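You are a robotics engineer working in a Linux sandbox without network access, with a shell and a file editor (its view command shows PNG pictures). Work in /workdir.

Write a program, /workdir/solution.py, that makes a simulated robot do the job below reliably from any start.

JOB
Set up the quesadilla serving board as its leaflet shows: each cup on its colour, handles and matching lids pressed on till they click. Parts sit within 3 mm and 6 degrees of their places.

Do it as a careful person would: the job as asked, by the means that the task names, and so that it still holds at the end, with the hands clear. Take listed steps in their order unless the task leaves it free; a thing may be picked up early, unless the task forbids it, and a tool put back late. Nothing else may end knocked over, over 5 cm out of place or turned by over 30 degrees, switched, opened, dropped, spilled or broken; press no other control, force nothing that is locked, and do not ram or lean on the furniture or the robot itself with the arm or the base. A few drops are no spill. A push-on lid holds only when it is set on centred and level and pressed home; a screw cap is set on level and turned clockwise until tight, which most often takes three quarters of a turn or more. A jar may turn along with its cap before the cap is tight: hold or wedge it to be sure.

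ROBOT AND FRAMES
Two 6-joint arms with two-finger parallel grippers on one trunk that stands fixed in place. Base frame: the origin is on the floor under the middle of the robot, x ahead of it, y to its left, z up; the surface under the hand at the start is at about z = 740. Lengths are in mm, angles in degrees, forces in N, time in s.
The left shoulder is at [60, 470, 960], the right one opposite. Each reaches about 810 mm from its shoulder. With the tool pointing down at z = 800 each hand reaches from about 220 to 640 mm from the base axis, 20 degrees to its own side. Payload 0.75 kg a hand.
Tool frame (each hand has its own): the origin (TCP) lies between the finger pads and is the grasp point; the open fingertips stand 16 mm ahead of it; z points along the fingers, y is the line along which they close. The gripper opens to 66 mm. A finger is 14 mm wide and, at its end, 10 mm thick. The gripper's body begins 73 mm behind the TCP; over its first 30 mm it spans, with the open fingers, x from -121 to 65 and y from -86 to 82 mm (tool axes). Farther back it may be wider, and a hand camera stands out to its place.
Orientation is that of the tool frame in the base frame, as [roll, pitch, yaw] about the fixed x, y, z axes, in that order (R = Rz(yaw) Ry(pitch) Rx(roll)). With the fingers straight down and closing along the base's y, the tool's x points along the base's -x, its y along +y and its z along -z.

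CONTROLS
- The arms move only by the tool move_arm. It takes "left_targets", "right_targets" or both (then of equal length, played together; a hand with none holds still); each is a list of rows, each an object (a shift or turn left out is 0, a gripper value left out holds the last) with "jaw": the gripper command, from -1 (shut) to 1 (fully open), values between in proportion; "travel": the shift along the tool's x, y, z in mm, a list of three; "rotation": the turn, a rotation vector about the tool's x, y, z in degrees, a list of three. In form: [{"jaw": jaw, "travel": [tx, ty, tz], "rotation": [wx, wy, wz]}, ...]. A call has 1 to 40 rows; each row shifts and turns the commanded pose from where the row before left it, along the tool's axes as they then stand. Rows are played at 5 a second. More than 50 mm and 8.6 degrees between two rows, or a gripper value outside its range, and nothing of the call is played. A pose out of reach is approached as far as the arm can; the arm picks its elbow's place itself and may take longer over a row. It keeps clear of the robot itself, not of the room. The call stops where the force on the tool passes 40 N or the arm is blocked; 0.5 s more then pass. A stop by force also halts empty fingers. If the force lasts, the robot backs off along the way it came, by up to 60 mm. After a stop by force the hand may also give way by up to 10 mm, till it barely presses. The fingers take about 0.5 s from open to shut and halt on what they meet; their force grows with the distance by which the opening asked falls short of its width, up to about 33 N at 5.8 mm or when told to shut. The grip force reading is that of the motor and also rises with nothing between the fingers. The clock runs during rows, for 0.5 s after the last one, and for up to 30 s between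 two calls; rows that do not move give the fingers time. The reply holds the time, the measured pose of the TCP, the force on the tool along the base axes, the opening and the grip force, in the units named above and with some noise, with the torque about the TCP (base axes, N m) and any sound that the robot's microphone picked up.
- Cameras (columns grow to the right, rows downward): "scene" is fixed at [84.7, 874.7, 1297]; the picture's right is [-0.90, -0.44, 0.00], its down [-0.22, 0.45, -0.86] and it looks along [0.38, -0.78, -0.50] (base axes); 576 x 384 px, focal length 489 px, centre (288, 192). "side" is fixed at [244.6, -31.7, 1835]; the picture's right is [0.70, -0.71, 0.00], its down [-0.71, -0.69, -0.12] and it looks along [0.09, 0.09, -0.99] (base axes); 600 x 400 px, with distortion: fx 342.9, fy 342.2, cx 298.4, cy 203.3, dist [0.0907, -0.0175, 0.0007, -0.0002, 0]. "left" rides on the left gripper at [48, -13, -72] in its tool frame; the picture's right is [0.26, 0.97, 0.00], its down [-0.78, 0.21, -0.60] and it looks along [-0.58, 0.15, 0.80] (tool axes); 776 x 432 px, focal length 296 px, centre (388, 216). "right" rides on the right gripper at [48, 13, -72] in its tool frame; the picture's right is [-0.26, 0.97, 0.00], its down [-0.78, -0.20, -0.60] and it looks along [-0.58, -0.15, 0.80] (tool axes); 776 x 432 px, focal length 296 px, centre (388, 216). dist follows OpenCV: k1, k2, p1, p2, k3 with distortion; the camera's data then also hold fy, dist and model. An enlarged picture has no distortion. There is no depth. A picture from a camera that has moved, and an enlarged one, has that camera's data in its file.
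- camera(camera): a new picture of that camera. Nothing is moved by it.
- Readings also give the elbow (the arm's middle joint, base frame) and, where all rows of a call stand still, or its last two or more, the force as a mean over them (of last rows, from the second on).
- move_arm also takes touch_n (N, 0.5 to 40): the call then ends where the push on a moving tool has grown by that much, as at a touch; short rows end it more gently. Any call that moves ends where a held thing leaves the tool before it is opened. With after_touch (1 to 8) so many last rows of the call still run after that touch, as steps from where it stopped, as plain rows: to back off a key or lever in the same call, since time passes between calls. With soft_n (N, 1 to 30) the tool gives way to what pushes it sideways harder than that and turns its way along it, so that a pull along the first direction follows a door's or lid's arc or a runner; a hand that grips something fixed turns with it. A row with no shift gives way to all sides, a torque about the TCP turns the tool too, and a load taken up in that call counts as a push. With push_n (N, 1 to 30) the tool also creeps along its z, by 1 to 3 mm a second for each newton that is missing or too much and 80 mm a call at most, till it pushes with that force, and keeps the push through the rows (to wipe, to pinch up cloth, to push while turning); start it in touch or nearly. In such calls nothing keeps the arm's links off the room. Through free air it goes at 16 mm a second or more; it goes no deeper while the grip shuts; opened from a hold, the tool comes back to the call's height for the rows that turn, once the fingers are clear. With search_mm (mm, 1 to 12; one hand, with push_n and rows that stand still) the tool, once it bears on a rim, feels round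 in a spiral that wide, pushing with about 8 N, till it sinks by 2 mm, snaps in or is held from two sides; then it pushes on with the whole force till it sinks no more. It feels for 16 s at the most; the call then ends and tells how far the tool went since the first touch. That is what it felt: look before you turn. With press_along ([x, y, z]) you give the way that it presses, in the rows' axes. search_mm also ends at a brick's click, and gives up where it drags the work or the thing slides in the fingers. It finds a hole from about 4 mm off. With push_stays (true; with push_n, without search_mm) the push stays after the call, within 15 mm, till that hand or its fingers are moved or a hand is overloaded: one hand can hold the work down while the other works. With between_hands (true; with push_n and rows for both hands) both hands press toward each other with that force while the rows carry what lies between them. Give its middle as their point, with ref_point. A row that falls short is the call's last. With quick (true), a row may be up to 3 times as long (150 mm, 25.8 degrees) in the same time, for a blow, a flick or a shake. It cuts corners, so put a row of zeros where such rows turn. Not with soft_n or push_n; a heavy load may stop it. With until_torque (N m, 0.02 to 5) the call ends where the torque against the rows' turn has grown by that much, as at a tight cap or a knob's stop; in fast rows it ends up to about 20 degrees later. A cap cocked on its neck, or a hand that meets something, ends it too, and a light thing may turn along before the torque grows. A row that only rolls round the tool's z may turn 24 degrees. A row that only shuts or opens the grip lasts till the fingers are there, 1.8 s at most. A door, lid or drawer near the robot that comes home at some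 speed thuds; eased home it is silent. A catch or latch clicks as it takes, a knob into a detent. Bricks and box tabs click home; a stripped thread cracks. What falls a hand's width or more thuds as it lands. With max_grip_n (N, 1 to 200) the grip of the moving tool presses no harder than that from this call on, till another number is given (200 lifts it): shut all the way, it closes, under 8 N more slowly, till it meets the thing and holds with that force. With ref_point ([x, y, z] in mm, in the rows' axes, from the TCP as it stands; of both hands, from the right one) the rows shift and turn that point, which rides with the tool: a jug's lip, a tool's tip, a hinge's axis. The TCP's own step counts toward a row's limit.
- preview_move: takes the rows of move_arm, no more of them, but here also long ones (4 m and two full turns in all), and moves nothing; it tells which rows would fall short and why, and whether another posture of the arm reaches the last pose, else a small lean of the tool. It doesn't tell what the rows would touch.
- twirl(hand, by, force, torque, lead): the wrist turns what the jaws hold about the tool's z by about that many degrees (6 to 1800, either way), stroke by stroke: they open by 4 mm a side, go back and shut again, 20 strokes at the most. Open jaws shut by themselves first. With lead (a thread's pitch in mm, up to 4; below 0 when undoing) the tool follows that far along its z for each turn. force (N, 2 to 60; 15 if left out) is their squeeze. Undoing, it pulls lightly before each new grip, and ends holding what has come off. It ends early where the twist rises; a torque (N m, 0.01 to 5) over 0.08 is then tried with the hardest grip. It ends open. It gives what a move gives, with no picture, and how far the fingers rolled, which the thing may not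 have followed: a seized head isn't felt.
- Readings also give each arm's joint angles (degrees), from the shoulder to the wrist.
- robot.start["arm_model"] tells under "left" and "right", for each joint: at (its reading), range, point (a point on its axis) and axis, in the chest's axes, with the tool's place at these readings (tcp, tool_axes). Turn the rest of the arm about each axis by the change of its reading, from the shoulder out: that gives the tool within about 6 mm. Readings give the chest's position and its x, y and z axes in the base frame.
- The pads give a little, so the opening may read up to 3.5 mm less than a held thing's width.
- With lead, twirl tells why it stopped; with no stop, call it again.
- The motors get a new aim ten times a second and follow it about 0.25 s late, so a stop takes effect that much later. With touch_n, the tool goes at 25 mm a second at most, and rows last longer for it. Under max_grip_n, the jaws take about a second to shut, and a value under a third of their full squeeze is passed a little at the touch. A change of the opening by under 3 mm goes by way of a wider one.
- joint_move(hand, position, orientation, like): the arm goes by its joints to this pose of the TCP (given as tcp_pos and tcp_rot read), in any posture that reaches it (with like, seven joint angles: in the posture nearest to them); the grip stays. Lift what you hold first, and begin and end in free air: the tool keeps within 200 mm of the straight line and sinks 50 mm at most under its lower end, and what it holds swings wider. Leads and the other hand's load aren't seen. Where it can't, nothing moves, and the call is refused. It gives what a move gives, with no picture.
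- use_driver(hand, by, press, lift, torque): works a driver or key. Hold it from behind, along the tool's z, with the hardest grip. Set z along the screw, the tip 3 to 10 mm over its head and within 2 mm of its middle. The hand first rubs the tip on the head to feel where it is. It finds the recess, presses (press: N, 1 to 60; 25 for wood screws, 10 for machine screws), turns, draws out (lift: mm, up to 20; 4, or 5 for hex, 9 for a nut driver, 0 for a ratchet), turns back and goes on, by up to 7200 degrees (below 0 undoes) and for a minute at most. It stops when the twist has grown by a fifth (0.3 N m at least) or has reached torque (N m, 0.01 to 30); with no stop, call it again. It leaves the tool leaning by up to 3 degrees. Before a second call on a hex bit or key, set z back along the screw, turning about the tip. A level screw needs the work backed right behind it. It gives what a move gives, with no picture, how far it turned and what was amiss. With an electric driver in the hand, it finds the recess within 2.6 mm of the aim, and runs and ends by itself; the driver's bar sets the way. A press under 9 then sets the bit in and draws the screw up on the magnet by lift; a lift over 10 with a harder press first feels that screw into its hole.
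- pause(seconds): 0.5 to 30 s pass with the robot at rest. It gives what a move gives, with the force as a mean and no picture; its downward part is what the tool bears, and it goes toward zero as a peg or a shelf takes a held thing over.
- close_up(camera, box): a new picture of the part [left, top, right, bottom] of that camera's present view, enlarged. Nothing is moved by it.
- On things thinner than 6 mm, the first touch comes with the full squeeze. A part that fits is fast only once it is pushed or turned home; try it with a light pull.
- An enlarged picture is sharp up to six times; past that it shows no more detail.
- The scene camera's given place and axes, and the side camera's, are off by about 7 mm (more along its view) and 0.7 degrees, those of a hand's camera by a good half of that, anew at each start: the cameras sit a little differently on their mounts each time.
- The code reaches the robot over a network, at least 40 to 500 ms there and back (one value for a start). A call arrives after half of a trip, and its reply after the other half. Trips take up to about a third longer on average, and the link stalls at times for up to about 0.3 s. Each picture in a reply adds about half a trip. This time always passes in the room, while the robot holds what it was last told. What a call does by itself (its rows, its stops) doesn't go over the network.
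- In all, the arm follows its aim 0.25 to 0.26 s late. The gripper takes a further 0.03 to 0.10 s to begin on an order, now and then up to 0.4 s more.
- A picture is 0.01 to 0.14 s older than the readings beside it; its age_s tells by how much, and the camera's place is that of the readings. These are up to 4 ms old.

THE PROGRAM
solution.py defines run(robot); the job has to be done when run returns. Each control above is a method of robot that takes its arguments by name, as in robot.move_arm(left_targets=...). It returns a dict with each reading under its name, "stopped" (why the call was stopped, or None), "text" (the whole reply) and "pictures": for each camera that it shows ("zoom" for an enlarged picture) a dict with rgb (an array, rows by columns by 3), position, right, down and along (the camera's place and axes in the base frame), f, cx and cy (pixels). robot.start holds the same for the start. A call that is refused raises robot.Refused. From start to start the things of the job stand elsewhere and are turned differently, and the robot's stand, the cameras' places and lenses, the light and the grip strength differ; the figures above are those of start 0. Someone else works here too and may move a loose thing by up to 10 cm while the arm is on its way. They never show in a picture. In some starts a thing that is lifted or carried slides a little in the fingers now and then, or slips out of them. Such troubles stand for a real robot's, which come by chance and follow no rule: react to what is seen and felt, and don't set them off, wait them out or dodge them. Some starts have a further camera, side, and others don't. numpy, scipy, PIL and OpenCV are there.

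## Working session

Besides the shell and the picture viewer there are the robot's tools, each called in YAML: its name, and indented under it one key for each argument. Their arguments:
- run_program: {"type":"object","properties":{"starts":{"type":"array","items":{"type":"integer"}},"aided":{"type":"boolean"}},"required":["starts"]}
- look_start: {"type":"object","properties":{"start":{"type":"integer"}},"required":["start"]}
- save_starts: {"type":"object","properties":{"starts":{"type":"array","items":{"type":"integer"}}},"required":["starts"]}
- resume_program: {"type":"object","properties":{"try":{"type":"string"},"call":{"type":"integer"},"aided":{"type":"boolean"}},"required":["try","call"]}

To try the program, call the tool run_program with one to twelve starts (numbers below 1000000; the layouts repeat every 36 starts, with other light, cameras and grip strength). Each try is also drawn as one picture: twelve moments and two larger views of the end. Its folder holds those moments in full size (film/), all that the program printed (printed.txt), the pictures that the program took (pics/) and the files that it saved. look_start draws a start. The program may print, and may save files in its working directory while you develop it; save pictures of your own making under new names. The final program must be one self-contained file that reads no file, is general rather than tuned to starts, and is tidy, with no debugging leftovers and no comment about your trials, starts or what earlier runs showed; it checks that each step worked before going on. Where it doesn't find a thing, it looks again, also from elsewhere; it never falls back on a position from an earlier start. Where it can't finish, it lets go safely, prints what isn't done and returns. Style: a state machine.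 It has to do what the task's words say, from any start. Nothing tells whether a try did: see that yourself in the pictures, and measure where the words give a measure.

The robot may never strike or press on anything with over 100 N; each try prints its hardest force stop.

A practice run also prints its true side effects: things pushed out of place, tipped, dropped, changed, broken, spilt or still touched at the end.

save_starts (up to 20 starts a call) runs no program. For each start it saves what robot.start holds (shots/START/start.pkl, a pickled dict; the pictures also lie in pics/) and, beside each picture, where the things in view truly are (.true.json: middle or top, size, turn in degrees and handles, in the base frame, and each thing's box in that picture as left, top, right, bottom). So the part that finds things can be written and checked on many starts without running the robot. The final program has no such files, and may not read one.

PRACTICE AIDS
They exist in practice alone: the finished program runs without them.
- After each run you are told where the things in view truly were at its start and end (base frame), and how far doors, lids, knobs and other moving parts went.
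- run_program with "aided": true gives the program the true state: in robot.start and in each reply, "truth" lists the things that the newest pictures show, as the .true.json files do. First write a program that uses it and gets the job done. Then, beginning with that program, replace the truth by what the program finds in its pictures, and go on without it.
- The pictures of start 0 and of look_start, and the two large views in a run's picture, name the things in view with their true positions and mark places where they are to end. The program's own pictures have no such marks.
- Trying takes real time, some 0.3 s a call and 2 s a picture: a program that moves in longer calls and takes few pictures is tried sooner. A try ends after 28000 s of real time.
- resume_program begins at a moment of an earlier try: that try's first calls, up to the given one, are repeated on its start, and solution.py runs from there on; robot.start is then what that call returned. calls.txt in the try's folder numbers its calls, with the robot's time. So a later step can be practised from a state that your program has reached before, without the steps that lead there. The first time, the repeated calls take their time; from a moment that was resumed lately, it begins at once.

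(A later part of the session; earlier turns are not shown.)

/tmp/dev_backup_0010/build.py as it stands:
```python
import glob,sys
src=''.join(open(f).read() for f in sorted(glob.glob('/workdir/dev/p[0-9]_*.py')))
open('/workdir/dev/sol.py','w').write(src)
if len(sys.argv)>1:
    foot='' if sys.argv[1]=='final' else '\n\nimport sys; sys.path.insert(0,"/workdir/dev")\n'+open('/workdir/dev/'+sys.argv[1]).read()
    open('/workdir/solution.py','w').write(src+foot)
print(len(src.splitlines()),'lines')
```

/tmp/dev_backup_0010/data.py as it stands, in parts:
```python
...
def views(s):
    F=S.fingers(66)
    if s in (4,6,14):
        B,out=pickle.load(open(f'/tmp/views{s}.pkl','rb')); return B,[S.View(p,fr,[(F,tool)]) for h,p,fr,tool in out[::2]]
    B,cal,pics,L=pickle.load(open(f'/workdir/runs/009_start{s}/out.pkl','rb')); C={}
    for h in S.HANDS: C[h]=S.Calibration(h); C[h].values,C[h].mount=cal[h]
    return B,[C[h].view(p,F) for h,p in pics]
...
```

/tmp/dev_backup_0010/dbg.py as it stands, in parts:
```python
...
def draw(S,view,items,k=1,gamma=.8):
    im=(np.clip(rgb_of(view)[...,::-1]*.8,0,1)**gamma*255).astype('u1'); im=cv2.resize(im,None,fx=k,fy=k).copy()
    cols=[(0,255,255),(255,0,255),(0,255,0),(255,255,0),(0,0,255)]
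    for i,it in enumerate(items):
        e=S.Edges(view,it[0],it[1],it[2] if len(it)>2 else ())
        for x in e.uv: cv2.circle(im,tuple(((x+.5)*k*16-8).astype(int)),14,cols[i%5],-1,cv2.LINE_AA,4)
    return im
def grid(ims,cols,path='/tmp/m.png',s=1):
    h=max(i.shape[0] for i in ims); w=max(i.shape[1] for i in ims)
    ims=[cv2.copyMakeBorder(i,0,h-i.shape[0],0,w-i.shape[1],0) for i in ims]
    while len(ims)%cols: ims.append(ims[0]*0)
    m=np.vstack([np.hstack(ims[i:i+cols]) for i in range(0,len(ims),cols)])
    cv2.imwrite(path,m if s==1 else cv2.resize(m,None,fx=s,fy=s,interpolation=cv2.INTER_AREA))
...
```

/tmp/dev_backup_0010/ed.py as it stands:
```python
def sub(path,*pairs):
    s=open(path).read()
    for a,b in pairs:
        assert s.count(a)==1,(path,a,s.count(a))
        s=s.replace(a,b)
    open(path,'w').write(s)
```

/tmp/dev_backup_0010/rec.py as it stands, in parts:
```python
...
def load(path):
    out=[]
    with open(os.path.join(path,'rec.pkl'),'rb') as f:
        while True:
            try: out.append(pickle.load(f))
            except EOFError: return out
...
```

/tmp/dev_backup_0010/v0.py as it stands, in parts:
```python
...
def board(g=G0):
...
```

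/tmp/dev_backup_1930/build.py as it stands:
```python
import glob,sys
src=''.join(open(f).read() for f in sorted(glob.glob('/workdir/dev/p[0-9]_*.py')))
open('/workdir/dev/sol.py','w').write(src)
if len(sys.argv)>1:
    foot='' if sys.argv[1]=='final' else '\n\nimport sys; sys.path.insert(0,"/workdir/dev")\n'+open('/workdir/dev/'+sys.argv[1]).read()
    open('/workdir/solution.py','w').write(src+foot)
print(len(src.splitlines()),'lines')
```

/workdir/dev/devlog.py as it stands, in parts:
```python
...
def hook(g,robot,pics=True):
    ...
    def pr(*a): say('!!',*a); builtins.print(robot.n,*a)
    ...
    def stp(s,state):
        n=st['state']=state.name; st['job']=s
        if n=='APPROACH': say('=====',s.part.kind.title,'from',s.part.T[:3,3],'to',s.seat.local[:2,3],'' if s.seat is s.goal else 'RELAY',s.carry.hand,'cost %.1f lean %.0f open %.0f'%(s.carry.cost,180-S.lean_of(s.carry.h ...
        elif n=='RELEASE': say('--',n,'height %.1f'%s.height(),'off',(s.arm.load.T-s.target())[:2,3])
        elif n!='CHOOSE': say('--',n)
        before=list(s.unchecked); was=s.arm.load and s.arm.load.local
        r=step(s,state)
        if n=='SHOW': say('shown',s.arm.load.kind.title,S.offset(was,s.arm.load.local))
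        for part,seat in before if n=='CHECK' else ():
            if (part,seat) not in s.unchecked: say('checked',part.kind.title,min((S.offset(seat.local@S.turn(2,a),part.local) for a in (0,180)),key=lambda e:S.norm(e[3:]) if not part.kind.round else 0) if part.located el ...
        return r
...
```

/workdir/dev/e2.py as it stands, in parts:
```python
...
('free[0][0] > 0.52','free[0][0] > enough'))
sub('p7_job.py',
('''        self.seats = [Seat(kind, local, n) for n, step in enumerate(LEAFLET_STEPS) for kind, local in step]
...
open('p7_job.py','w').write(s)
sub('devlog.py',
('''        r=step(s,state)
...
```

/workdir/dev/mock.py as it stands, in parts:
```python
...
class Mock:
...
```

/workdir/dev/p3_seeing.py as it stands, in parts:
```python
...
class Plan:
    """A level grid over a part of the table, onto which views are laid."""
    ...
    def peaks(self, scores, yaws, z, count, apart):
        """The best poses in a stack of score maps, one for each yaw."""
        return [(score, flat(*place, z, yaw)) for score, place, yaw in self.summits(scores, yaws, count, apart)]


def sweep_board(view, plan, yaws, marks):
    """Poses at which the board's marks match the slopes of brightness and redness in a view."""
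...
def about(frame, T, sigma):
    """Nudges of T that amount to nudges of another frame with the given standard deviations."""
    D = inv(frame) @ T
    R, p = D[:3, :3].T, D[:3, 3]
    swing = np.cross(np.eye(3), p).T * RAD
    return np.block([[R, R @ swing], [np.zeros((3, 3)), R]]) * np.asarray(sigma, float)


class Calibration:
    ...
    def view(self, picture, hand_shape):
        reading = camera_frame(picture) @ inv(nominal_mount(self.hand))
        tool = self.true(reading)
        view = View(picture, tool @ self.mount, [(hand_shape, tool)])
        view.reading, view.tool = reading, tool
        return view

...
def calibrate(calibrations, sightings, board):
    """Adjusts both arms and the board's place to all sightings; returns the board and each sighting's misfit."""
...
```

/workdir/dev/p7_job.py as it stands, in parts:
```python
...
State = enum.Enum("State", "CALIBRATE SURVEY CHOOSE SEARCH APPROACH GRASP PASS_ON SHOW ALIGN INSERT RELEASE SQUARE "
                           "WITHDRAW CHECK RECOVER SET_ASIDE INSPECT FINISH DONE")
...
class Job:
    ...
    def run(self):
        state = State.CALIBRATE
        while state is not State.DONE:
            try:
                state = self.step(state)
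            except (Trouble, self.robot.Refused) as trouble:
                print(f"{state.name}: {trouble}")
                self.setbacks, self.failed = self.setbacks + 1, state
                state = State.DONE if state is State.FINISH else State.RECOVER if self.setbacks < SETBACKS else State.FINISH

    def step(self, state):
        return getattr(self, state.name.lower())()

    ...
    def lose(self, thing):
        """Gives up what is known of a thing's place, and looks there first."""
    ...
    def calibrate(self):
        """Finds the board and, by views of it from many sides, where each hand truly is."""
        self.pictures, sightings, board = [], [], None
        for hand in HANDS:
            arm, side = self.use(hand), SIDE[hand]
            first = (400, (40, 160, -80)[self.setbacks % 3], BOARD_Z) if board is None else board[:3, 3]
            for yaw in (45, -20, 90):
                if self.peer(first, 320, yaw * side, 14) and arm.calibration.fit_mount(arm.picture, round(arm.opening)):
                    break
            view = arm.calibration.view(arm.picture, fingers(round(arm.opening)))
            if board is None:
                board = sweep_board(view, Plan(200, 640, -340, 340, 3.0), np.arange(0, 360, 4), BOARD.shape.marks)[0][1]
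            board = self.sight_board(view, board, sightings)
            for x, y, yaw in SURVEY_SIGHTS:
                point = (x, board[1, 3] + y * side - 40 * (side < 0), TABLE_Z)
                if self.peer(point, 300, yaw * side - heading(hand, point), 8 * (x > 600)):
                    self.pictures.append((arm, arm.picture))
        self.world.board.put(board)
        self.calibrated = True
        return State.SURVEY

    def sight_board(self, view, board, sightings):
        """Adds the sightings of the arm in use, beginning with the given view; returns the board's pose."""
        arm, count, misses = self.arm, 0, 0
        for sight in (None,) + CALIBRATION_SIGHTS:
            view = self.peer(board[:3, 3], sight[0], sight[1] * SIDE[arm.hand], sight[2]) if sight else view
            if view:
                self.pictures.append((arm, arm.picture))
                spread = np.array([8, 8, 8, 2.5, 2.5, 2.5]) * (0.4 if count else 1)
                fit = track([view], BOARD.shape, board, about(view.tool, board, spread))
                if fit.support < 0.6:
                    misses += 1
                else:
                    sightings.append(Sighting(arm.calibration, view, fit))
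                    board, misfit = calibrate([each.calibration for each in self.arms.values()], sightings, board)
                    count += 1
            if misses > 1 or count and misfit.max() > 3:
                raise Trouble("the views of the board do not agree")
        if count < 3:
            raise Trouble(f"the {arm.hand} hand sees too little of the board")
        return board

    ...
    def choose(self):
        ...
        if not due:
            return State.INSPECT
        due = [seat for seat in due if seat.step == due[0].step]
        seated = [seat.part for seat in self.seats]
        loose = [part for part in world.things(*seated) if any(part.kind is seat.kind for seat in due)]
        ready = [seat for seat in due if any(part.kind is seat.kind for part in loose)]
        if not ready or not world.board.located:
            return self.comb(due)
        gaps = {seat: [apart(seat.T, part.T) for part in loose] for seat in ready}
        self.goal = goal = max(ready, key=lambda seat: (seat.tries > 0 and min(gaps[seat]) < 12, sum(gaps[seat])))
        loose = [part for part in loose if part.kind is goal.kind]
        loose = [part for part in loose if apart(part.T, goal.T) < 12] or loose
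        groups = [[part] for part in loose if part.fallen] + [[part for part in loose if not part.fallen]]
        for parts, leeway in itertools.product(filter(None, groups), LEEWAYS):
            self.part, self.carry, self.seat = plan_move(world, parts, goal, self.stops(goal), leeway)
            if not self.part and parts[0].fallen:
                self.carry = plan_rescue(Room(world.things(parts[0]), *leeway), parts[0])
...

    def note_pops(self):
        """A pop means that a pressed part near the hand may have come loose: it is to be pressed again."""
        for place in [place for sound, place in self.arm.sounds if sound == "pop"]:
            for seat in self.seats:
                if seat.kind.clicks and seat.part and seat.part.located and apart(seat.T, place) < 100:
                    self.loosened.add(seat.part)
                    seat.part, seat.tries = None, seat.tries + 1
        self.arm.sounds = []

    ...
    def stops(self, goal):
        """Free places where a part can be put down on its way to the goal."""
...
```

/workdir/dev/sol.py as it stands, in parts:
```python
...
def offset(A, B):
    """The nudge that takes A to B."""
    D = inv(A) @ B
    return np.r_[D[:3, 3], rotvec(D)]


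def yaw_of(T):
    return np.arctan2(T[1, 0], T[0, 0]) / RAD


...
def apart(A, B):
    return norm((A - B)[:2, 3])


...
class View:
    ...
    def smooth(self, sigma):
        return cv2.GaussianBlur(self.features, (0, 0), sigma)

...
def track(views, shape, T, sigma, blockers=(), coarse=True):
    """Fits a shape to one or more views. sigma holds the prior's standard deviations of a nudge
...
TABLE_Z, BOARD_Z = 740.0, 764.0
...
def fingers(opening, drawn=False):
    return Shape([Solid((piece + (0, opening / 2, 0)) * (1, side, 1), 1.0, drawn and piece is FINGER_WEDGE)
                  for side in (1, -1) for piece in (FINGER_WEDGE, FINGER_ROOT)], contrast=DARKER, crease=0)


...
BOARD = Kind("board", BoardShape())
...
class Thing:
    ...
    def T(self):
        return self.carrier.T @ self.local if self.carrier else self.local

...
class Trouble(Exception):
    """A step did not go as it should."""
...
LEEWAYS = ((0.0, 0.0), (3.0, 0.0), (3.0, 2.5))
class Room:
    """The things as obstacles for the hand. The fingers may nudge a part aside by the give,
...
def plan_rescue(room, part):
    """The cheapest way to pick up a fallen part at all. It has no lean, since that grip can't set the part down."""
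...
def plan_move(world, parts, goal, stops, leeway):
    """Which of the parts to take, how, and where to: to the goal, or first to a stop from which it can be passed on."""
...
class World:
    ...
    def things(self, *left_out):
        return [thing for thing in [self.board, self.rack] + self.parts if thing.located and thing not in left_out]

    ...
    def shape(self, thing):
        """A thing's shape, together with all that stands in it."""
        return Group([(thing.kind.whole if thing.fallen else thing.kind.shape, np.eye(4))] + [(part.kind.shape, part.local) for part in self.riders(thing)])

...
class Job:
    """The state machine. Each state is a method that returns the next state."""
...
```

```bash
cd /workdir/dev; cat /tmp/mock3.txt | tail -4; cat > e.py <<'E'
from ed import sub
import re
s=open('p7_job.py').read()
a=s.index("        gaps = {seat: [apart(seat.T, part.T)"); b=s.index("    def note_pops")
s=s[:a]+'''        for goal in sorted(ready, key=lambda seat: self.urgency(seat, loose), reverse=True):
            self.goal = goal
            if self.plan([part for part in loose if part.kind is goal.kind]):
                return State.APPROACH
        for seat in ready:
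            seat.tries += 3
        for part in loose:
            self.lose(part)
        raise Trouble(f"no way found to bring a {goal.kind.title} to its place")

    def urgency(self, seat, loose):
        """A seat comes first if a part sits badly in it, then if its part has fallen, then the farther it is."""
        gaps = [apart(seat.T, part.T) for part in loose]
        return seat.tries > 0 and min(gaps) < 12, any(part.fallen and part.kind is seat.kind for part in loose), sum(gaps)

    def plan(self, loose):
        """Plans how to bring one of the loose parts to the goal; tells whether there is a way."""
        world, goal = self.world, self.goal
        loose = [part for part in loose if apart(part.T, goal.T) < 12] or loose
        groups = [[part] for part in loose if part.fallen] + [[part for part in loose if not part.fallen]]
        for parts, leeway in itertools.product(filter(None, groups), LEEWAYS):
            self.part, self.carry, self.seat = plan_move(world, parts, goal, self.stops(goal), leeway)
            if not self.part and parts[0].fallen:
                self.carry = plan_rescue(Room(world.things(parts[0]), *leeway), parts[0])
                self.part, self.seat = self.carry.hand and parts[0], goal
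            if self.part:
                return True
        return False

'''+s[b:]
open('p7_job.py','w').write(s)
sub('p7_job.py',("            except (Trouble, self.robot.Refused) as trouble:","            except Exception as trouble:"))
sub('devlog.py',("""        r=step(s,state)
""","""        try: r=step(s,state)
        except (S.Trouble,robot.Refused): raise
        except Exception:
            import traceback; pr('BUG',traceback.format_exc()[-700:]); raise
"""))
E
python e.py; python build.py x2.py; export OMP_NUM_THREADS=1;  timeout 550 python mock.py 2 "steps=(2,),seed=2,lying=1,slips={1:60},pics=True"
```

```text
   mock 251 SLIP green cup
   mock 251 lands [239.0  -7.0 774.0] lean 180
251 ALIGN: the green cup has left the fingers
start 3 {'lying': 1, 'slips': {1: 60, 4: 70, 7: 65}} ['handle 446.3', 'handle 217.1', 'divider 99.3', 'divider 128.3', 'divider 157.2', 'divider 186.2', 'divider 215.2', 'red lid 360.4', 'white lid 384.9', 'green lid 191.4', 'spoon 322.2', 'spoon 330.9', 'spoon 350.9', 'quesadilla 185.8', 'quesadilla 178.9', 'quesadilla 176.6', 'quesadilla 179.1'] 375 calls 80s
2184 lines
9 CALIBRATE: the views of the board do not agree
16 CALIBRATE: the views of the board do not agree
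23 CALIBRATE: the views of the board do not agree
30 CALIBRATE: the views of the board do not agree
37 CALIBRATE: the views of the board do not agree
44 CALIBRATE: the views of the board do not agree
51 CALIBRATE: the views of the board do not agree
58 CALIBRATE: the views of the board do not agree
65 CALIBRATE: the views of the board do not agree
72 CALIBRATE: the views of the board do not agree
79 CALIBRATE: the views of the board do not agree
86 CALIBRATE: the views of the board do not agree
93 CALIBRATE: the views of the board do not agree
100 CALIBRATE: the views of the board do not agree
107 CALIBRATE: the views of the board do not agree
114 CALIBRATE: the views of the board do not agree
121 CALIBRATE: the views of the board do not agree
128 CALIBRATE: the views of the board do not agree
135 CALIBRATE: the views of the board do not agree
142 CALIBRATE: the views of the board do not agree
149 CALIBRATE: the views of the board do not agree
156 CALIBRATE: the views of the board do not agree
163 CALIBRATE: the views of the board do not agree
170 CALIBRATE: the views of the board do not agree
177 CALIBRATE: the views of the board do not agree
184 CALIBRATE: the views of the board do not agree
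191 CALIBRATE: the views of the board do not agree
198 CALIBRATE: the views of the board do not agree
205 CALIBRATE: the views of the board do not agree
212 CALIBRATE: the views of the board do not agree
219 CALIBRATE: the views of the board do not agree
226 CALIBRATE: the views of the board do not agree
233 CALIBRATE: the views of the board do not agree
240 CALIBRATE: the views of the board do not agree
247 CALIBRATE: the views of the board do not agree
254 CALIBRATE: the views of the board do not agree
261 CALIBRATE: the views of the board do not agree
268 CALIBRATE: the views of the board do not agree
275 CALIBRATE: the views of the board do not agree
282 CALIBRATE: the views of the board do not agree
289 CALIBRATE: the views of the board do not agree
296 CALIBRATE: the views of the board do not agree
303 CALIBRATE: the views of the board do not agree
310 CALIBRATE: the views of the board do not agree
317 CALIBRATE: the views of the board do not agree
324 CALIBRATE: the views of the board do not agree
331 CALIBRATE: the views of the board do not agree
338 CALIBRATE: the views of the board do not agree
345 CALIBRATE: the views of the board do not agree
352 CALIBRATE: the views of the board do not agree
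359 CALIBRATE: the views of the board do not agree
366 CALIBRATE: the views of the board do not agree
373 CALIBRATE: the views of the board do not agree
380 CALIBRATE: the views of the board do not agree
387 CALIBRATE: the views of the board do not agree
394 CALIBRATE: the views of the board do not agree
401 CALIBRATE: the views of the board do not agree
408 CALIBRATE: the views of the board do not agree
415 CALIBRATE: the views of the board do not agree
422 CALIBRATE: the views of the board do not agree
429 CALIBRATE: the views of the board do not agree
436 CALIBRATE: the views of the board do not agree
443 CALIBRATE: the views of the board do not agree
450 CALIBRATE: the views of the board do not agree
457 CALIBRATE: the views of the board do not agree
464 CALIBRATE: the views of the board do not agree
471 CALIBRATE: the views of the board do not agree
478 CALIBRATE: the views of the board do not agree
485 CALIBRATE: the views of the board do not agree
492 CALIBRATE: the views of the board do not agree
499 CALIBRATE: the views of the board do not agree
506 CALIBRATE: the views of the board do not agree
513 CALIBRATE: the views of the board do not agree
520 CALIBRATE: the views of the board do not agree
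527 CALIBRATE: the views of the board do not agree
534 CALIBRATE: the views of the board do not agree
541 CALIBRATE: the views of the board do not agree
548 CALIBRATE: the views of the board do not agree
555 CALIBRATE: the views of the board do not agree
562 CALIBRATE: the views of the board do not agree
562 Not done: a red cup is not in its place.
562 Not done: a white cup is not in its place.
562 Not done: a green cup is not in its place.
start 2 {'seed': 2, 'lying': 1, 'slips': {1: 60}} ['handle 364.6', 'handle 218.7', 'divider 123.0', 'divider 151.4', 'divider 180.0', 'divider 208.7', 'divider 237.5', 'red cup 272.3', 'white cup 374.9', 'green cup 379.6', 'red lid 188.3', 'white lid 425.6', 'green lid 380.5', 'spoon 337.3', 'spoon 341.5', 'spoon 356.9', 'quesadilla 153.1', 'quesadilla 151.9', 'quesadilla 156.2', 'quesadilla 165.5'] 563 calls 130s
```

```bash
cd /workdir/dev; cat > t26.py <<'E'
import mock,sol as S,numpy as np,dbg
np.set_printoptions(suppress=True,precision=1,linewidth=200)
R=mock.Mock(2,seed=2); print(R.board.T[:3,3],S.yaw_of(R.board.T),{h:R.cal[h].values[:6] for h in R.cal})
tr=S.track; ims=[]
def t(views,shape,T,sigma,*a,**k):
    r=tr(views,shape,T,sigma,*a,**k)
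    if shape is S.BOARD.shape: print(R.n,'sup %.2f seen %d'%(r.support,r.seen),T[:3,3],round(S.yaw_of(T)),'->',r.T[:3,3],S.offset(T,r.T)); ims.append(dbg.draw(S,views[0],[(shape,T),(shape,r.T)]))
    return r
S.track=t
ca=S.calibrate
def c(*a):
    r=ca(*a); print('   cal',r[0][:3,3],r[1]); return r
S.calibrate=c
J=S.Job(R)
for i in range(2):
    try: J.calibrate(); break
    except S.Trouble as e: print(e); J.setbacks+=1
dbg.grid(ims[:6],2,s=.6)
E
python t26.py; grep -n "^class Calibration" -A125 p3_seeing.py
```

```text
[381. -93. 764.] -88.0 {'left': array([-0.8,  1.5,  3. , -0.2, -0.7, -0. ]), 'right': array([ 1.4,  0.2,  0.5, -1.7,  0.3,  1.4])}
7 sup 0.16 seen 349 [ 419. -100.  764.] 92 -> [417.4 -99.9 767.9] [ 0.2  1.6  3.9 -0.3 -0.1 -0.8]
9 sup 0.14 seen 258 [ 419. -100.  764.] 92 -> [421.4 -94.7 771.1] [ 5.3 -2.6  7.1 -0.6  1.9  2. ]
the views of the board do not agree
11 sup 0.19 seen 309 [422. -37. 764.] -88 -> [426.5 -30.7 769.4] [-6.1  4.8  5.4  0.9 -1.1  0.8]
13 sup 0.37 seen 300 [422. -37. 764.] -88 -> [401.7 -44.7 796.6] [  6.9 -20.6  32.6  -1.7  -3.2   0.8]
the views of the board do not agree
80:class Calibration:
81-    """What turns one arm's readings into true poses: joint offsets, a last small nudge, the camera's mount."""
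82-
83-    SPREAD = np.array([1.5, 1.5, 1.5, 2.5, 2.5, 2.5, 1.0, 1.0, 1.0, 0.3, 0.3, 0.3])
84-
85-    def __init__(self, hand):
86-        self.hand, self.values, self.mount = hand, np.zeros(12), nominal_mount(hand)
87-
88-    def true(self, reading, values=None):
89-        values = self.values if values is None else values
90-        return nudge(forward(self.hand, inverse(self.hand, reading) + values[:6]), values[6:])
91-
92-    def reading(self, true):
93-        return forward(self.hand, inverse(self.hand, true @ inv(nudge(np.eye(4), self.values[6:]))) - self.values[:6])
94-
95-    def view(self, picture, hand_shape):
96-        reading = camera_frame(picture) @ inv(nominal_mount(self.hand))
97-        tool = self.true(reading)
98-        view = View(picture, tool @ self.mount, [(hand_shape, tool)])
99-        view.reading, view.tool = reading, tool
100-        return view
101-
102-    def fit_mount(self, picture, opening):
103-        """Finds the camera's place on the hand from the fingers' outline."""
104-        nominal = nominal_mount(self.hand)
105-        fit = track([View(picture, nominal)], fingers(opening, True), np.eye(4), [4, 3, 4, 0.35, 0.35, 0.35])
106-        if fit.support > 0.65:
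107-            self.mount = inv(fit.T) @ nominal
108-        return fit.support > 0.65
109-
110-
111-class Sighting:
112-    """The board's pose in a hand's tool frame, at a reading of that arm."""
113-
114-    def __init__(self, calibration, view, fit):
115-        self.calibration, self.reading, self.board = calibration, view.reading, inv(view.tool) @ fit.T
116-        noise = about(view.tool, fit.T, [0.4, 0.4, 0.4, 0.12, 0.12, 0.12])
117-        covariance = np.linalg.inv(fit.information + 1e-4 * np.eye(6)) + noise @ noise.T
118-        self.whiten = np.linalg.cholesky(np.linalg.inv(covariance)).T
119-
120-
121-def calibrate(calibrations, sightings, board):
122-    """Adjusts both arms and the board's place to all sightings; returns the board and each sighting's misfit."""
123-    def misfits(x):
124-        placed = flat(x[0], x[1], BOARD_Z, x[2])
125-        values = {c: x[3 + 12 * i:15 + 12 * i] for i, c in enumerate(calibrations)}
126-        return np.array([s.whiten @ offset(s.calibration.true(s.reading, values[s.calibration]) @ s.board, placed)
127-                         for s in sightings])
128-
129-    spread = np.tile(Calibration.SPREAD, len(calibrations))
130-    start = np.concatenate([[board[0, 3], board[1, 3], yaw_of(board)]] + [c.values for c in calibrations])
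131-    x = least_squares(lambda x: np.r_[misfits(x).ravel(), x[3:] / spread], start, xtol=1e-5, ftol=1e-5).x
132-    for i, calibration in enumerate(calibrations):
133-        calibration.values = x[3 + 12 * i:15 + 12 * i]
134-    return flat(x[0], x[1], BOARD_Z, x[2]), np.sqrt((misfits(x) ** 2).mean(1))
135-
136-
137-def ramp(value, zero, one):
138-    return np.clip((value - zero) / (one - zero), 0, 1)
139-
140-
141-def colours(view):
142-    """How well each pixel fits each of the things' colours, judged against the table's colour in that view."""
143-    if not view.classes:
144-        features = view.smooth(0.8)
145-        laid, free = Plan(280, 720, -520, 480, 6.0).lay(view, features, TABLE_Z)
146-        sample = laid[free > 0]
147-        if len(sample) > 100:
148-            sample = sample[(sample[:, 2] > 0.09) & (np.abs(sample[:, 1] - 0.13) < 0.14)
149-                            & (sample[:, 0] > 0.8 * np.percentile(sample[:, 0], 85))]
150-        table = np.median(sample, 0) if len(sample) > 60 else np.array([1.9, 0.14, 0.2])
151-        light, yellow = (features[..., 0] / table[0]) ** 2, features[..., 2] - table[2]
152-        red, ochre = features[..., 1] - max(table[1], 0.09), yellow - features[..., 1] + table[1]
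153-        pale = ramp(yellow / table[2], -0.25, -0.55) * ramp(red, 0.08, 0.02) * ramp(red, -0.32, -0.24)
154-        classes = {
155-            "red": ramp(red, 0.3, 0.45) * ramp(yellow, 0.25, 0.1),
156-            "green": ramp(0.6 * yellow - red, 0.18, 0.3) * ramp(red, -0.05, -0.11) * ramp(yellow, -0.1, 0.02),
157-            "white": pale * ramp(light, 0.5, 0.75) * ramp(yellow, -0.42, -0.32),
158-            "grey": pale * ramp(light, 1.3, 1.05) * ramp(light, 0.3, 0.45) * ramp(red, -0.03, -0.09) * ramp(yellow, -0.31, -0.23),
159-            "black": ramp(light, 0.45, 0.3) * ramp(np.abs(red + 0.08), 0.2, 0.12) * ramp(yellow, 0.02, -0.06),
160-            "bare": ramp(np.abs(yellow / table[2] - 0.05), 0.5, 0.35) * ramp(np.abs(red), 0.14, 0.1) * ramp(light, 0.3, 0.4),
161-            "dough": ramp(ochre, 0.025, 0.075) * ramp(red, -0.2, -0.14) * ramp(light, 0.15, 0.25),
162-            "orange": ramp(yellow / table[2], 0.6, 1.5) * ramp(red, -0.12, -0.04) * ramp(light, 0.25, 0.45),
163-        }
164-        view.classes = {name: fits.astype(np.float16) for name, fits in classes.items()}
165-    return view.classes
166-
167-
168-def patch(x0, x1, y0, y1, step=4.0):
169-    return np.array([(x, y, 0) for x in np.arange(x0, x1 + 0.1, step) for y in np.arange(y0, y1 + 0.1, step)])
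170-
171-
172-def bar(x0, x1, y):
173-    """Points along both sides of a part, from x0 to x1 on either end."""
174-    return np.array([(x * sx, y * sy, 0) for x in np.arange(x0, x1 + 0.1, 3) for sx in (1, -1) for sy in (1, -1)])
175-
176-
177-DISC = np.vstack([ring(6, 6), ring(13, 12), ring(20, 18)])
178-# For each sort of thing: the yaws to try, and level layers (height, points with its colour, points without).
179-PATTERNS = {
180-    "cup": ((0,), [(28, DISC, ring(35, 30))]),
181-    "lid": ((0,), [(9, DISC, ring(33, 30))]),
182-    "handle": (range(0, 180, 8), [(35, bar(0, 45, 2), np.vstack([bar(0, 45, 17), bar(60, 66, 2)]))]),
183-    "quesadilla": (range(0, 180, 8), [(50, bar(0, 20, 1.5), bar(0, 20, 13)), (40, bar(28, 38, 1.5), bar(28, 38, 13)),
184-                                      (24, bar(44, 50, 1.5), bar(60, 66, 1.5))]),
185-    "rack": (range(0, 360, 6), [(18, np.vstack([patch(-66, 66, -92, -48), bar(66, 69, 0), bar(66, 69, 20)]),
186-                                 np.vstack([patch(-70, 70, -108, -104), patch(80, 84, -95, 45), patch(-84, -80, -95, 45),
187-                                            patch(-70, 70, 56, 60)]))]),
188-}
189-
190-
191-def mosaic(views, plan, colour, z):
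192-    """How well the colour fits each cell of a level plane, by the views that see it best."""
193-    total, weight = 0, 1e-3
194-    for view in views:
195-        image, free = plan.lay(view, colours(view)[colour].astype(np.float32), z)
196-        height = view.eye[2] - z
197-        distance = np.sqrt((plan.x - view.eye[0]) ** 2 + (plan.y - view.eye[1]) ** 2 + height ** 2)
198-        quality = free * (height / distance) ** 4 * (300 / distance) ** 2
199-        total, weight = total + image * quality, weight + quality
200-    return (total / weight).astype(np.float32)
201-
202-
203-def sweep_colour(views, plan, kind, count, floor=TABLE_Z):
204-    """The poses at which a thing's colour pattern fits best, with their scores."""
205-    yaws, layers = PATTERNS[kind.name]
```

```bash
cd /workdir/dev; sed -n 1,79p p3_seeing.py; sed -n 203,240p p3_seeing.py; grep -l "CALIBRATE:" /workdir/runs/*/log.txt; for d in /workdir/runs/02[3-6]*; do python - <<E
import pickle
f=open('$d/snaps.pkl','rb'); L={}
try:
    while True: x=pickle.load(f); L[x['hand']]=x['cal'][0][:6].round(1)
except EOFError: print('$d'[-12:],L)
E
done | head -30
```

```text
# ---------------------------------------------------------------- finding things

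class Plan:
    """A level grid over a part of the table, onto which views are laid."""

    def __init__(self, x0, x1, y0, y1, cell):
        self.cell, self.corner = cell, np.array([x0, y0], float)
        self.y, self.x = np.mgrid[y0:y1:cell, x0:x1:cell]

    def lay(self, view, image, z):
        """The image as it lies on the plane at height z, and where that plane is in sight."""
        points = np.stack([self.x, self.y, z + 0 * self.x], -1)
        pixels = view.project(points).astype(np.float32)
        ahead = (points - view.eye) @ view.frame[:3, 2] > 30
        free = cv2.remap(view.free, pixels, None, cv2.INTER_NEAREST, borderValue=0) * ahead
        return cv2.remap(image, pixels, None, cv2.INTER_LINEAR, borderMode=cv2.BORDER_REPLICATE), free.astype(np.float32)

    def cover(self, image, points, value, margin=0.0):
        """Sets the cells of an image that lie under some points, or within a margin of them."""
        points = (points[:, None] + ring(margin, 8)).reshape(-1, 3)
        cv2.fillConvexPoly(image, cv2.convexHull(np.rint((points[:, :2] - self.corner) / self.cell).astype(np.int32)), value)

    def correlate(self, maps, points, weights, yaw):
        """For each place of a turned pattern of points: the sum of the maps under them, with their weights."""
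        cells = np.rint(apply(turn(2, yaw), points)[:, :2] / self.cell).astype(int)
        half = np.abs(cells).max()
        total = 0
        for image, weight in zip(maps, weights):
            kernel = np.zeros((2 * half + 1, 2 * half + 1), np.float32)
            np.add.at(kernel, (cells[:, 1] + half, cells[:, 0] + half), weight)
            total = total + cv2.filter2D(image, -1, kernel, borderType=cv2.BORDER_CONSTANT)
        return total

    def sample(self, image, points):
        cells = np.float32((points[..., :2] - self.corner) / self.cell)
        return cv2.remap(image, cells, None, cv2.INTER_NEAREST, borderMode=cv2.BORDER_REPLICATE)

    def summits(self, scores, labels, count, apart):
        """The best scores in a stack of maps, each with its place and the label of its map."""
        scores = np.array(scores)
        best, found = scores.max(0), []
        for _ in range(count):
            row, column = np.unravel_index(best.argmax(), best.shape)
            x, y = self.x[row, column], self.y[row, column]
            found.append((float(best[row, column]), (x, y), labels[scores[:, row, column].argmax()]))
            best[np.hypot(self.x - x, self.y - y) < apart] = -np.inf
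        return found

    def peaks(self, scores, yaws, z, count, apart):
        """The best poses in a stack of score maps, one for each yaw."""
        return [(score, flat(*place, z, yaw)) for score, place, yaw in self.summits(scores, yaws, count, apart)]


def sweep_board(view, plan, yaws, marks):
    """Poses at which the board's marks match the slopes of brightness and redness in a view."""
    image, free = plan.lay(view, view.smooth(1.0), BOARD_Z - 2)
    image, free = cv2.GaussianBlur(image, (0, 0), 1.0), cv2.erode(free, np.ones((3, 3)))
    maps = []
    for channel in (0, 1):
        slope = [cv2.Sobel(image[..., channel], -1, *order) / 8 for order in ((1, 0), (0, 1))]
        maps += [s / (np.hypot(*slope) + 0.05) * free for s in slope]
    scores = []
    for yaw in yaws:
        inward = apply(turn(2, yaw), marks[:, 6:9])
        weights = [inward[:, axis] * marks[:, 9 + channel] * marks[:, 12] for channel in (0, 1) for axis in (0, 1)]
        scores.append(plan.correlate(maps, marks[:, :3], weights, yaw) / marks[:, 12].sum())
    return plan.peaks(scores, yaws, BOARD_Z, 4, 20)


def about(frame, T, sigma):
    """Nudges of T that amount to nudges of another frame with the given standard deviations."""
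    D = inv(frame) @ T
    R, p = D[:3, :3].T, D[:3, 3]
    swing = np.cross(np.eye(3), p).T * RAD
    return np.block([[R, R @ swing], [np.zeros((3, 3)), R]]) * np.asarray(sigma, float)


def sweep_colour(views, plan, kind, count, floor=TABLE_Z):
    """The poses at which a thing's colour pattern fits best, with their scores."""
    yaws, layers = PATTERNS[kind.name]
    scores = 0
    for z, inside, outside in layers:
        image = mosaic(views, plan, kind.colour, floor + z)
        weights = np.r_[np.full(len(inside), 1 / len(inside)), np.full(len(outside), -1 / len(outside))] / len(layers)
        scores = scores + np.array([plan.correlate([image], np.vstack([inside, outside]), [weights], yaw) for yaw in yaws])
    return plan.peaks(scores, yaws, floor, count, 20)


def silhouettes(view, image, points, width):
    """For many poses of a convex shape's corners: how well its outline holds in a colour, and fills with it."""
    uv = view.project(points).astype(np.float32)
    rim = np.take_along_axis(uv, (uv @ np.float32(ring(1, 16)[:, :2].T)).argmax(1)[..., None], 1)
    side = np.roll(rim, -1, 1) - rim
    length, out = np.linalg.norm(side, axis=2), unit(side[..., ::-1] * np.float32((1, -1))) * np.float32(width)

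    def mean(pixels):
        return (cv2.remap(image, pixels, None, cv2.INTER_LINEAR, borderValue=0.2) * length).sum(1) / (length.sum(1) + 1e-6)
    contrast = sum(mean(rim + t * side - out) - mean(rim + t * side + out) for t in (0.17, 0.5, 0.83)) / 3
    return 0.65 * contrast + 0.35 * mean((rim + side / 2 + uv.mean(1, keepdims=True)) / 2)


def tumble(views, images, shape, place, floor, rng):
    """The pose near a place, turned in any way, in which a shape's outline best fits the images of its colour."""
    corners, middle = shape.hull - shape.middle, shape.middle
    turned, centres = Rotation.from_quat(rng.normal(size=(4000, 4))), place + rng.normal(size=(4000, 3)) * (9, 9, 12)
    for blur in (6, 5, 4, 3.2, 2.6, 2.1, 1.7, 1.4, 1.2, 1.0, 1.0):
        points = corners @ turned.as_matrix().transpose(0, 2, 1) + centres[:, None]
        core = np.hstack([points, (points + centres[:, None]) / 2])
        scores = -0.1 * np.clip(floor(core) - 3 - core[..., 2], 0, 12).mean(1)
        for view, image in zip(views, images):
            width = blur * view.f / norm(view.eye - place)
            scores += silhouettes(view, cv2.GaussianBlur(image, (0, 0), 0.7 * width), points, 0.6 * width + 1.5) / len(views)
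        order = np.argsort(-scores)
        best = float(scores[order[0]]), pose(turned[order[0]].as_matrix(), centres[order[0]]) @ shift(*-middle)
        kept = np.repeat(order[:100], 12)
/023_start44 {'left': array([-0.2, -0.2,  0.2, -0.7, -0.1,  5.9]), 'right': array([-0.1,  0.5, -0.7, -0.6,  2.7, -1.6])}
/023_start45 {'left': array([-1.5,  0.2,  0.3,  2.2, -2.8,  0.8]), 'right': array([-0.1,  0.5, -0.5, -1.9,  1.6,  0. ])}
/023_start46 {'left': array([-0.7,  0.3,  0.1,  2.7,  0.2, -0.5]), 'right': array([-0.8, -0.5,  0.6,  2.2,  0. , -1.2])}
/023_start48 {'left': array([-0.8,  0.3,  0.1,  2.4, -0.6, -3.1]), 'right': array([-0.8,  0. , -0.2,  2.3,  0.3,  2.5])}
/023_start49 {'left': array([-0.2,  0.3,  0.1,  2.3,  0.8, -2. ]), 'right': array([ 1. , -0.1,  0. , -1.3, -1. ,  2.1])}
/023_start50 {'left': array([ 0.7,  0.1, -0.1, -0.6, -1.1, -1.4]), 'right': array([ 0.6,  0. , -0.1, -1. , -3.3, -0.3])}
/023_start51 {'left': array([-0.3, -0.2,  0.1,  0.3, -0.2,  2. ]), 'right': array([-0.8, -0.3, -0.1,  1.8,  1. , -0.6])}
/023_start52 {'left': array([ 0. , -0.1, -0.3, -1.8, -1.9, -2. ]), 'right': array([ 1.1,  0.6, -0.4, -4.4, -0.3,  2.1])}
/024_start80 {'left': array([-0.1, -0.1,  0.1, -0.6, -0.2,  6.1]), 'right': array([-0.2,  0.3, -0.6, -0.7,  2.7, -1.6])}
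/024_start81 {'left': array([-1.5,  0.3, -0. ,  2.3, -2.6,  0.6]), 'right': array([-0.1,  0.5, -0.5, -2. ,  1.6, -0. ])}
/024_start82 {'left': array([-0.7,  0.2,  0.3,  2.6,  0.1, -0.4]), 'right': array([-0.8, -0.4,  0.5,  2.2,  0.1, -1.2])}
/024_start83 {'left': array([ 0.3,  0. , -0.4, -1. , -0.6, -0.3]), 'right': array([-0.4, -0.2, -0.2,  0.8, -1. , -1. ])}
/024_start84 {'left': array([-0.7,  0.4, -0. ,  2.5, -0.7, -3.1]), 'right': array([-0.9, -0. , -0.1,  2.3,  0.2,  2.3])}
/024_start85 {'left': array([-0.3,  0.3,  0.2,  2.2,  0.8, -1.9]), 'right': array([ 1. , -0. , -0.1, -1.2, -1. ,  1.9])}
/024_start86 {'left': array([ 0.7, -0. ,  0. , -0.6, -1.1, -1.6]), 'right': array([ 0.7,  0.2, -0.4, -1. , -3.1,  0. ])}
/024_start87 {'left': array([-0. , -0.1, -0.1,  0.3, -0.1,  1.4]), 'right': array([-0.8, -0.4,  0.1,  1.9,  0.9, -0.8])}
/024_start88 {'left': array([ 0.1, -0.1, -0.2, -1.8, -1.9, -1.8]), 'right': array([ 1.1,  0.5, -0.3, -4.3, -0.4,  1.9])}
/024_start89 {'left': array([ 1.5, -0.6,  0.4, -3.6,  2.4, -2.3]), 'right': array([-0.8, -0.1,  0. ,  1.8,  2.4,  0.5])}
/024_start90 {'left': array([-0.8, -0.4,  0.2,  1.7,  1.2,  1. ]), 'right': array([ 0.9,  0.2, -0.2, -2.2,  1.4,  2.4])}
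/024_start91 {'left': array([ 1. , -0.1, -0. , -1.8,  0.7,  0. ]), 'right': array([-0.1,  0.1, -0.3,  0.6, -0.9,  0.3])}
/025_start72 {'left': array([ 0.4, -0.1, -0. , -1.4,  0.4,  3.8]), 'right': array([-0.9,  0. , -0.1,  1.2,  2. , -0.3])}
/025_start73 {'left': array([-0.1,  0.3, -0.2,  1.9,  1.8, -0.7]), 'right': array([ 0.9,  0.2, -0.1, -1.1, -0.7,  1.6])}
/025_start74 {'left': array([-0.3,  0.2,  0.1,  1.1,  1.1,  1.5]), 'right': array([-0.7, -0.3,  0.2,  1.8,  1.3,  3.8])}
/025_start75 {'left': array([ 0.5, -0. ,  0.1, -0.8,  0.7, -1.1]), 'right': array([-0.6, -0.5,  0.6,  1.8, -0.5, -4.3])}
/025_start76 {'left': array([-0.2, -0.1,  0.2, -0. , -2.1,  3.2]), 'right': array([-0.9,  0.1, -0.2,  1.3, -0.1, -1.4])}
/025_start77 {'left': array([ 1.4, -0.5,  0.3, -2.6,  1.6,  4.5]), 'right': array([-0.6, -0.1,  0.2,  2.3,  0. , -3.4])}
/025_start78 {'left': array([ 0.5, -0.1,  0.2, -1.8,  0.9,  2.5]), 'right': array([ 0.7,  0.3, -0.3, -2.4,  1.6, -1.1])}
/025_start79 {'left': array([-0.8,  0.1,  0. ,  1.8, -0.4, -0.1]), 'right': array([ 1. ,  0.2, -0.2, -2.8, -0.3,  2. ])}
026_start108 {'left': array([-0. , -0.2,  0. , -1.4,  0.5,  3.8]), 'right': array([-0.9, -0.1,  0.2,  1.3,  1.9, -0.5])}
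026_start109 {'left': array([-0. ,  0.2, -0.1,  1.9,  1.9, -0.7]), 'right': array([ 1. ,  0.2, -0.1, -1. , -0.6,  1.9])}Exception ignored on flushing sys.stdout:
BrokenPipeError: [Errno 32] Broken pipe
Exception ignored on flushing sys.stdout:
BrokenPipeError: [Errno 32] Broken pipe
```

```bash
cd /workdir/dev; cat > e.py <<'E'
from ed import sub
sub('p3_seeing.py',("def sweep_board(view, plan, yaws, marks):","def sweep_board(view, plan, yaws, marks, z=BOARD_Z):"),
("view.smooth(1.0), BOARD_Z - 2)","view.smooth(1.0), z - 2)"),
("""    return plan.peaks(scores, yaws, BOARD_Z, 4, 20)
""","""    return plan.peaks(scores, yaws, z, 4, 20)


def fit_board(view, guess, doubt):
    \"\"\"Fits the board in a view from a hand whose own pose is in doubt.\"\"\"
    return track([view], BOARD.shape, guess, about(view.tool, guess, doubt * np.array([8, 8, 8, 2.5, 2.5, 2.5])))


def spot_board(view, guesses):
    \"\"\"Finds the board in a view from a hand that isn't calibrated yet, to which it may seem too high or too low.\"\"\"
    fits = [fit_board(view, guess, 1.0) for guess in guesses]
    for rise in (0, -18, 18, -36, 36):
        if not any(fit.support > 0.6 for fit in fits):
            poses = sweep_board(view, Plan(200, 640, -340, 340, 3.0), np.arange(0, 360, 4), BOARD.shape.marks, BOARD_Z + rise)
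            fits += [fit_board(view, T, 1.0) for _, T in poses[:2]]
    return max(fits, key=lambda fit: fit.support)
"""))
sub('p7_job.py',("""            view = arm.calibration.view(arm.picture, fingers(round(arm.opening)))
            if board is None:
                board = sweep_board(view, Plan(200, 640, -340, 340, 3.0), np.arange(0, 360, 4), BOARD.shape.marks)[0][1]
            board = self.sight_board(view, board, sightings)
""","""            board = self.sight_board(arm.calibration.view(arm.picture, fingers(round(arm.opening))), board, sightings)
"""),
("""                spread = np.array([8, 8, 8, 2.5, 2.5, 2.5]) * (0.4 if count else 1)
                fit = track([view], BOARD.shape, board, about(view.tool, board, spread))
""","""                fit = fit_board(view, board, 0.4) if count else spot_board(view, [] if board is None else [board])
                board = fit.T if board is None else board
"""))
E
python e.py; python build.py x2.py; python t26.py; export OMP_NUM_THREADS=1;  timeout 550 python mock.py 2 "steps=(2,),seed=2,lying=1,slips={1:60},pics=True" | head -20
```

```text
2196 lines
[381. -93. 764.] -88.0 {'left': array([-0.8,  1.5,  3. , -0.2, -0.7, -0. ]), 'right': array([ 1.4,  0.2,  0.5, -1.7,  0.3,  1.4])}
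7 sup 0.16 seen 349 [ 419. -100.  764.] 92 -> [417.4 -99.9 767.9] [ 0.2  1.6  3.9 -0.3 -0.1 -0.8]
7 sup 0.44 seen 303 [416. -55. 764.] -88 -> [402.6 -74.3 797.3] [ 18.8 -14.1  33.3  -1.1  -4.2  -0.1]
7 sup 0.13 seen 413 [413. 125. 746.] -80 -> [412.9 125.2 743.6] [-0.2 -0.  -2.4 -0.   0.3  0.4]
7 sup 0.10 seen 398 [392. 245. 746.] -84 -> [389.7 246.7 737.5] [-2.  -2.1 -8.5 -0.3 -0.5  0.6]
7 sup 0.93 seen 295 [ 410. -109.  782.] -88 -> [ 403.8 -102.4  801. ] [-6.8 -6.  19.   1.8 -2.8  1. ]
7 sup 0.92 seen 296 [404. -79. 782.] -92 -> [ 403.9 -102.5  800.8] [23.5  0.7 18.8  1.7 -2.9  4.9]
   cal [396.2 -91.  764. ] [0.1]
9 sup 0.94 seen 285 [396.2 -91.  764. ] -87 -> [394.6 -92.4 764.9] [ 1.3 -1.7  0.9  0.5 -0.4  0. ]
   cal [392.2 -91.2 764. ] [0.3 0.1]
11 sup 0.95 seen 325 [392.2 -91.2 764. ] -88 -> [392.9 -92.7 764.2] [ 1.6  0.7  0.2  0.4 -0.1  0.1]
   cal [391.  -89.8 764. ] [0.4 0.2 0.3]
13 sup 0.98 seen 280 [391.  -89.8 764. ] -87 -> [390.  -89.8 763.8] [-0.  -0.9 -0.2 -0.  -0.1 -0. ]
   cal [390.1 -89.1 764. ] [0.4 0.2 0.2 0.1]
15 sup 0.96 seen 320 [390.1 -89.1 764. ] -87 -> [389.9 -89.1 764. ] [-0.1 -0.1  0.   0.1  0.   0. ]
   cal [389.9 -89.1 764. ] [0.4 0.2 0.2 0.1 0.1]
17 sup 0.96 seen 310 [389.9 -89.1 764. ] -87 -> [389.8 -88.9 763.9] [-0.1 -0.2 -0.1  0.1  0.   0. ]
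   cal [389.7 -88.9 764. ] [0.4 0.2 0.2 0.1 0.1 0.2]
32 sup 0.94 seen 389 [389.7 -88.9 764. ] -87 -> [385.1 -86.4 767.9] [-2.7 -4.5  3.9 -0.5  1.9 -0.9]
   cal [384.  -92.3 764. ] [0.4 0.2 0.2 0.1 0.1 0.2 0.1]
34 sup 0.96 seen 275 [384.  -92.3 764. ] -88 -> [382.9 -93.1 763.6] [ 0.7 -1.2 -0.4 -0.3  0.2 -0. ]
   cal [382.6 -93.2 764. ] [0.4 0.2 0.2 0.1 0.1 0.2 0.1 0.1]
36 sup 0.97 seen 280 [382.6 -93.2 764. ] -88 -> [383.3 -93.  764.2] [-0.1  0.7  0.2  0.1  0.  -0. ]
   cal [382.  -93.5 764. ] [0.4 0.2 0.2 0.1 0.1 0.2 0.1 0.1 0.1]
38 sup 0.95 seen 279 [382.  -93.5 764. ] -88 -> [381.9 -93.7 763.9] [ 0.2 -0.1 -0.1  0.1 -0.   0. ]
   cal [381.9 -93.6 764. ] [0.4 0.2 0.2 0.1 0.1 0.2 0.1 0.1 0.1 0.1]
40 sup 0.96 seen 354 [381.9 -93.6 764. ] -88 -> [381.9 -93.7 764. ] [ 0.1  0.1 -0.   0.   0.  -0. ]
   cal [381.9 -93.6 764. ] [0.4 0.2 0.2 0.1 0.1 0.2 0.1 0.1 0.1 0.1 0.1]
42 sup 0.97 seen 260 [381.9 -93.6 764. ] -88 -> [381.9 -93.6 764. ] [ 0.1 -0.  -0.  -0.   0.1  0. ]
   cal [381.8 -93.6 764. ] [0.4 0.2 0.2 0.1 0.1 0.2 0.1 0.1 0.1 0.1 0.1 0.1]
   mock 63 SLIP red cup
   mock 63 lands [ 432.0 -399.0  766.0] lean 90
63 ALIGN: the red cup has left the fingers
start 2 {'seed': 2, 'lying': 1, 'slips': {1: 60}} ['handle 364.6', 'handle 218.7', 'divider 123.0', 'divider 151.4', 'divider 180.0', 'divider 208.7', 'divider 237.5', 'red lid 188.3', 'white lid 425.6', 'green lid 380.5', 'spoon 337.3', 'spoon 341.5', 'spoon 356.9', 'quesadilla 153.1', 'quesadilla 151.9', 'quesadilla 156.2', 'quesadilla 165.5'] 165 calls 35s
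```

```bash
cd /workdir/dev; sed -i 's/board = fit.T if board is None else board/board = board if sightings else fit.T/' p7_job.py; python build.py x2.py
```

```text
2196 lines
```

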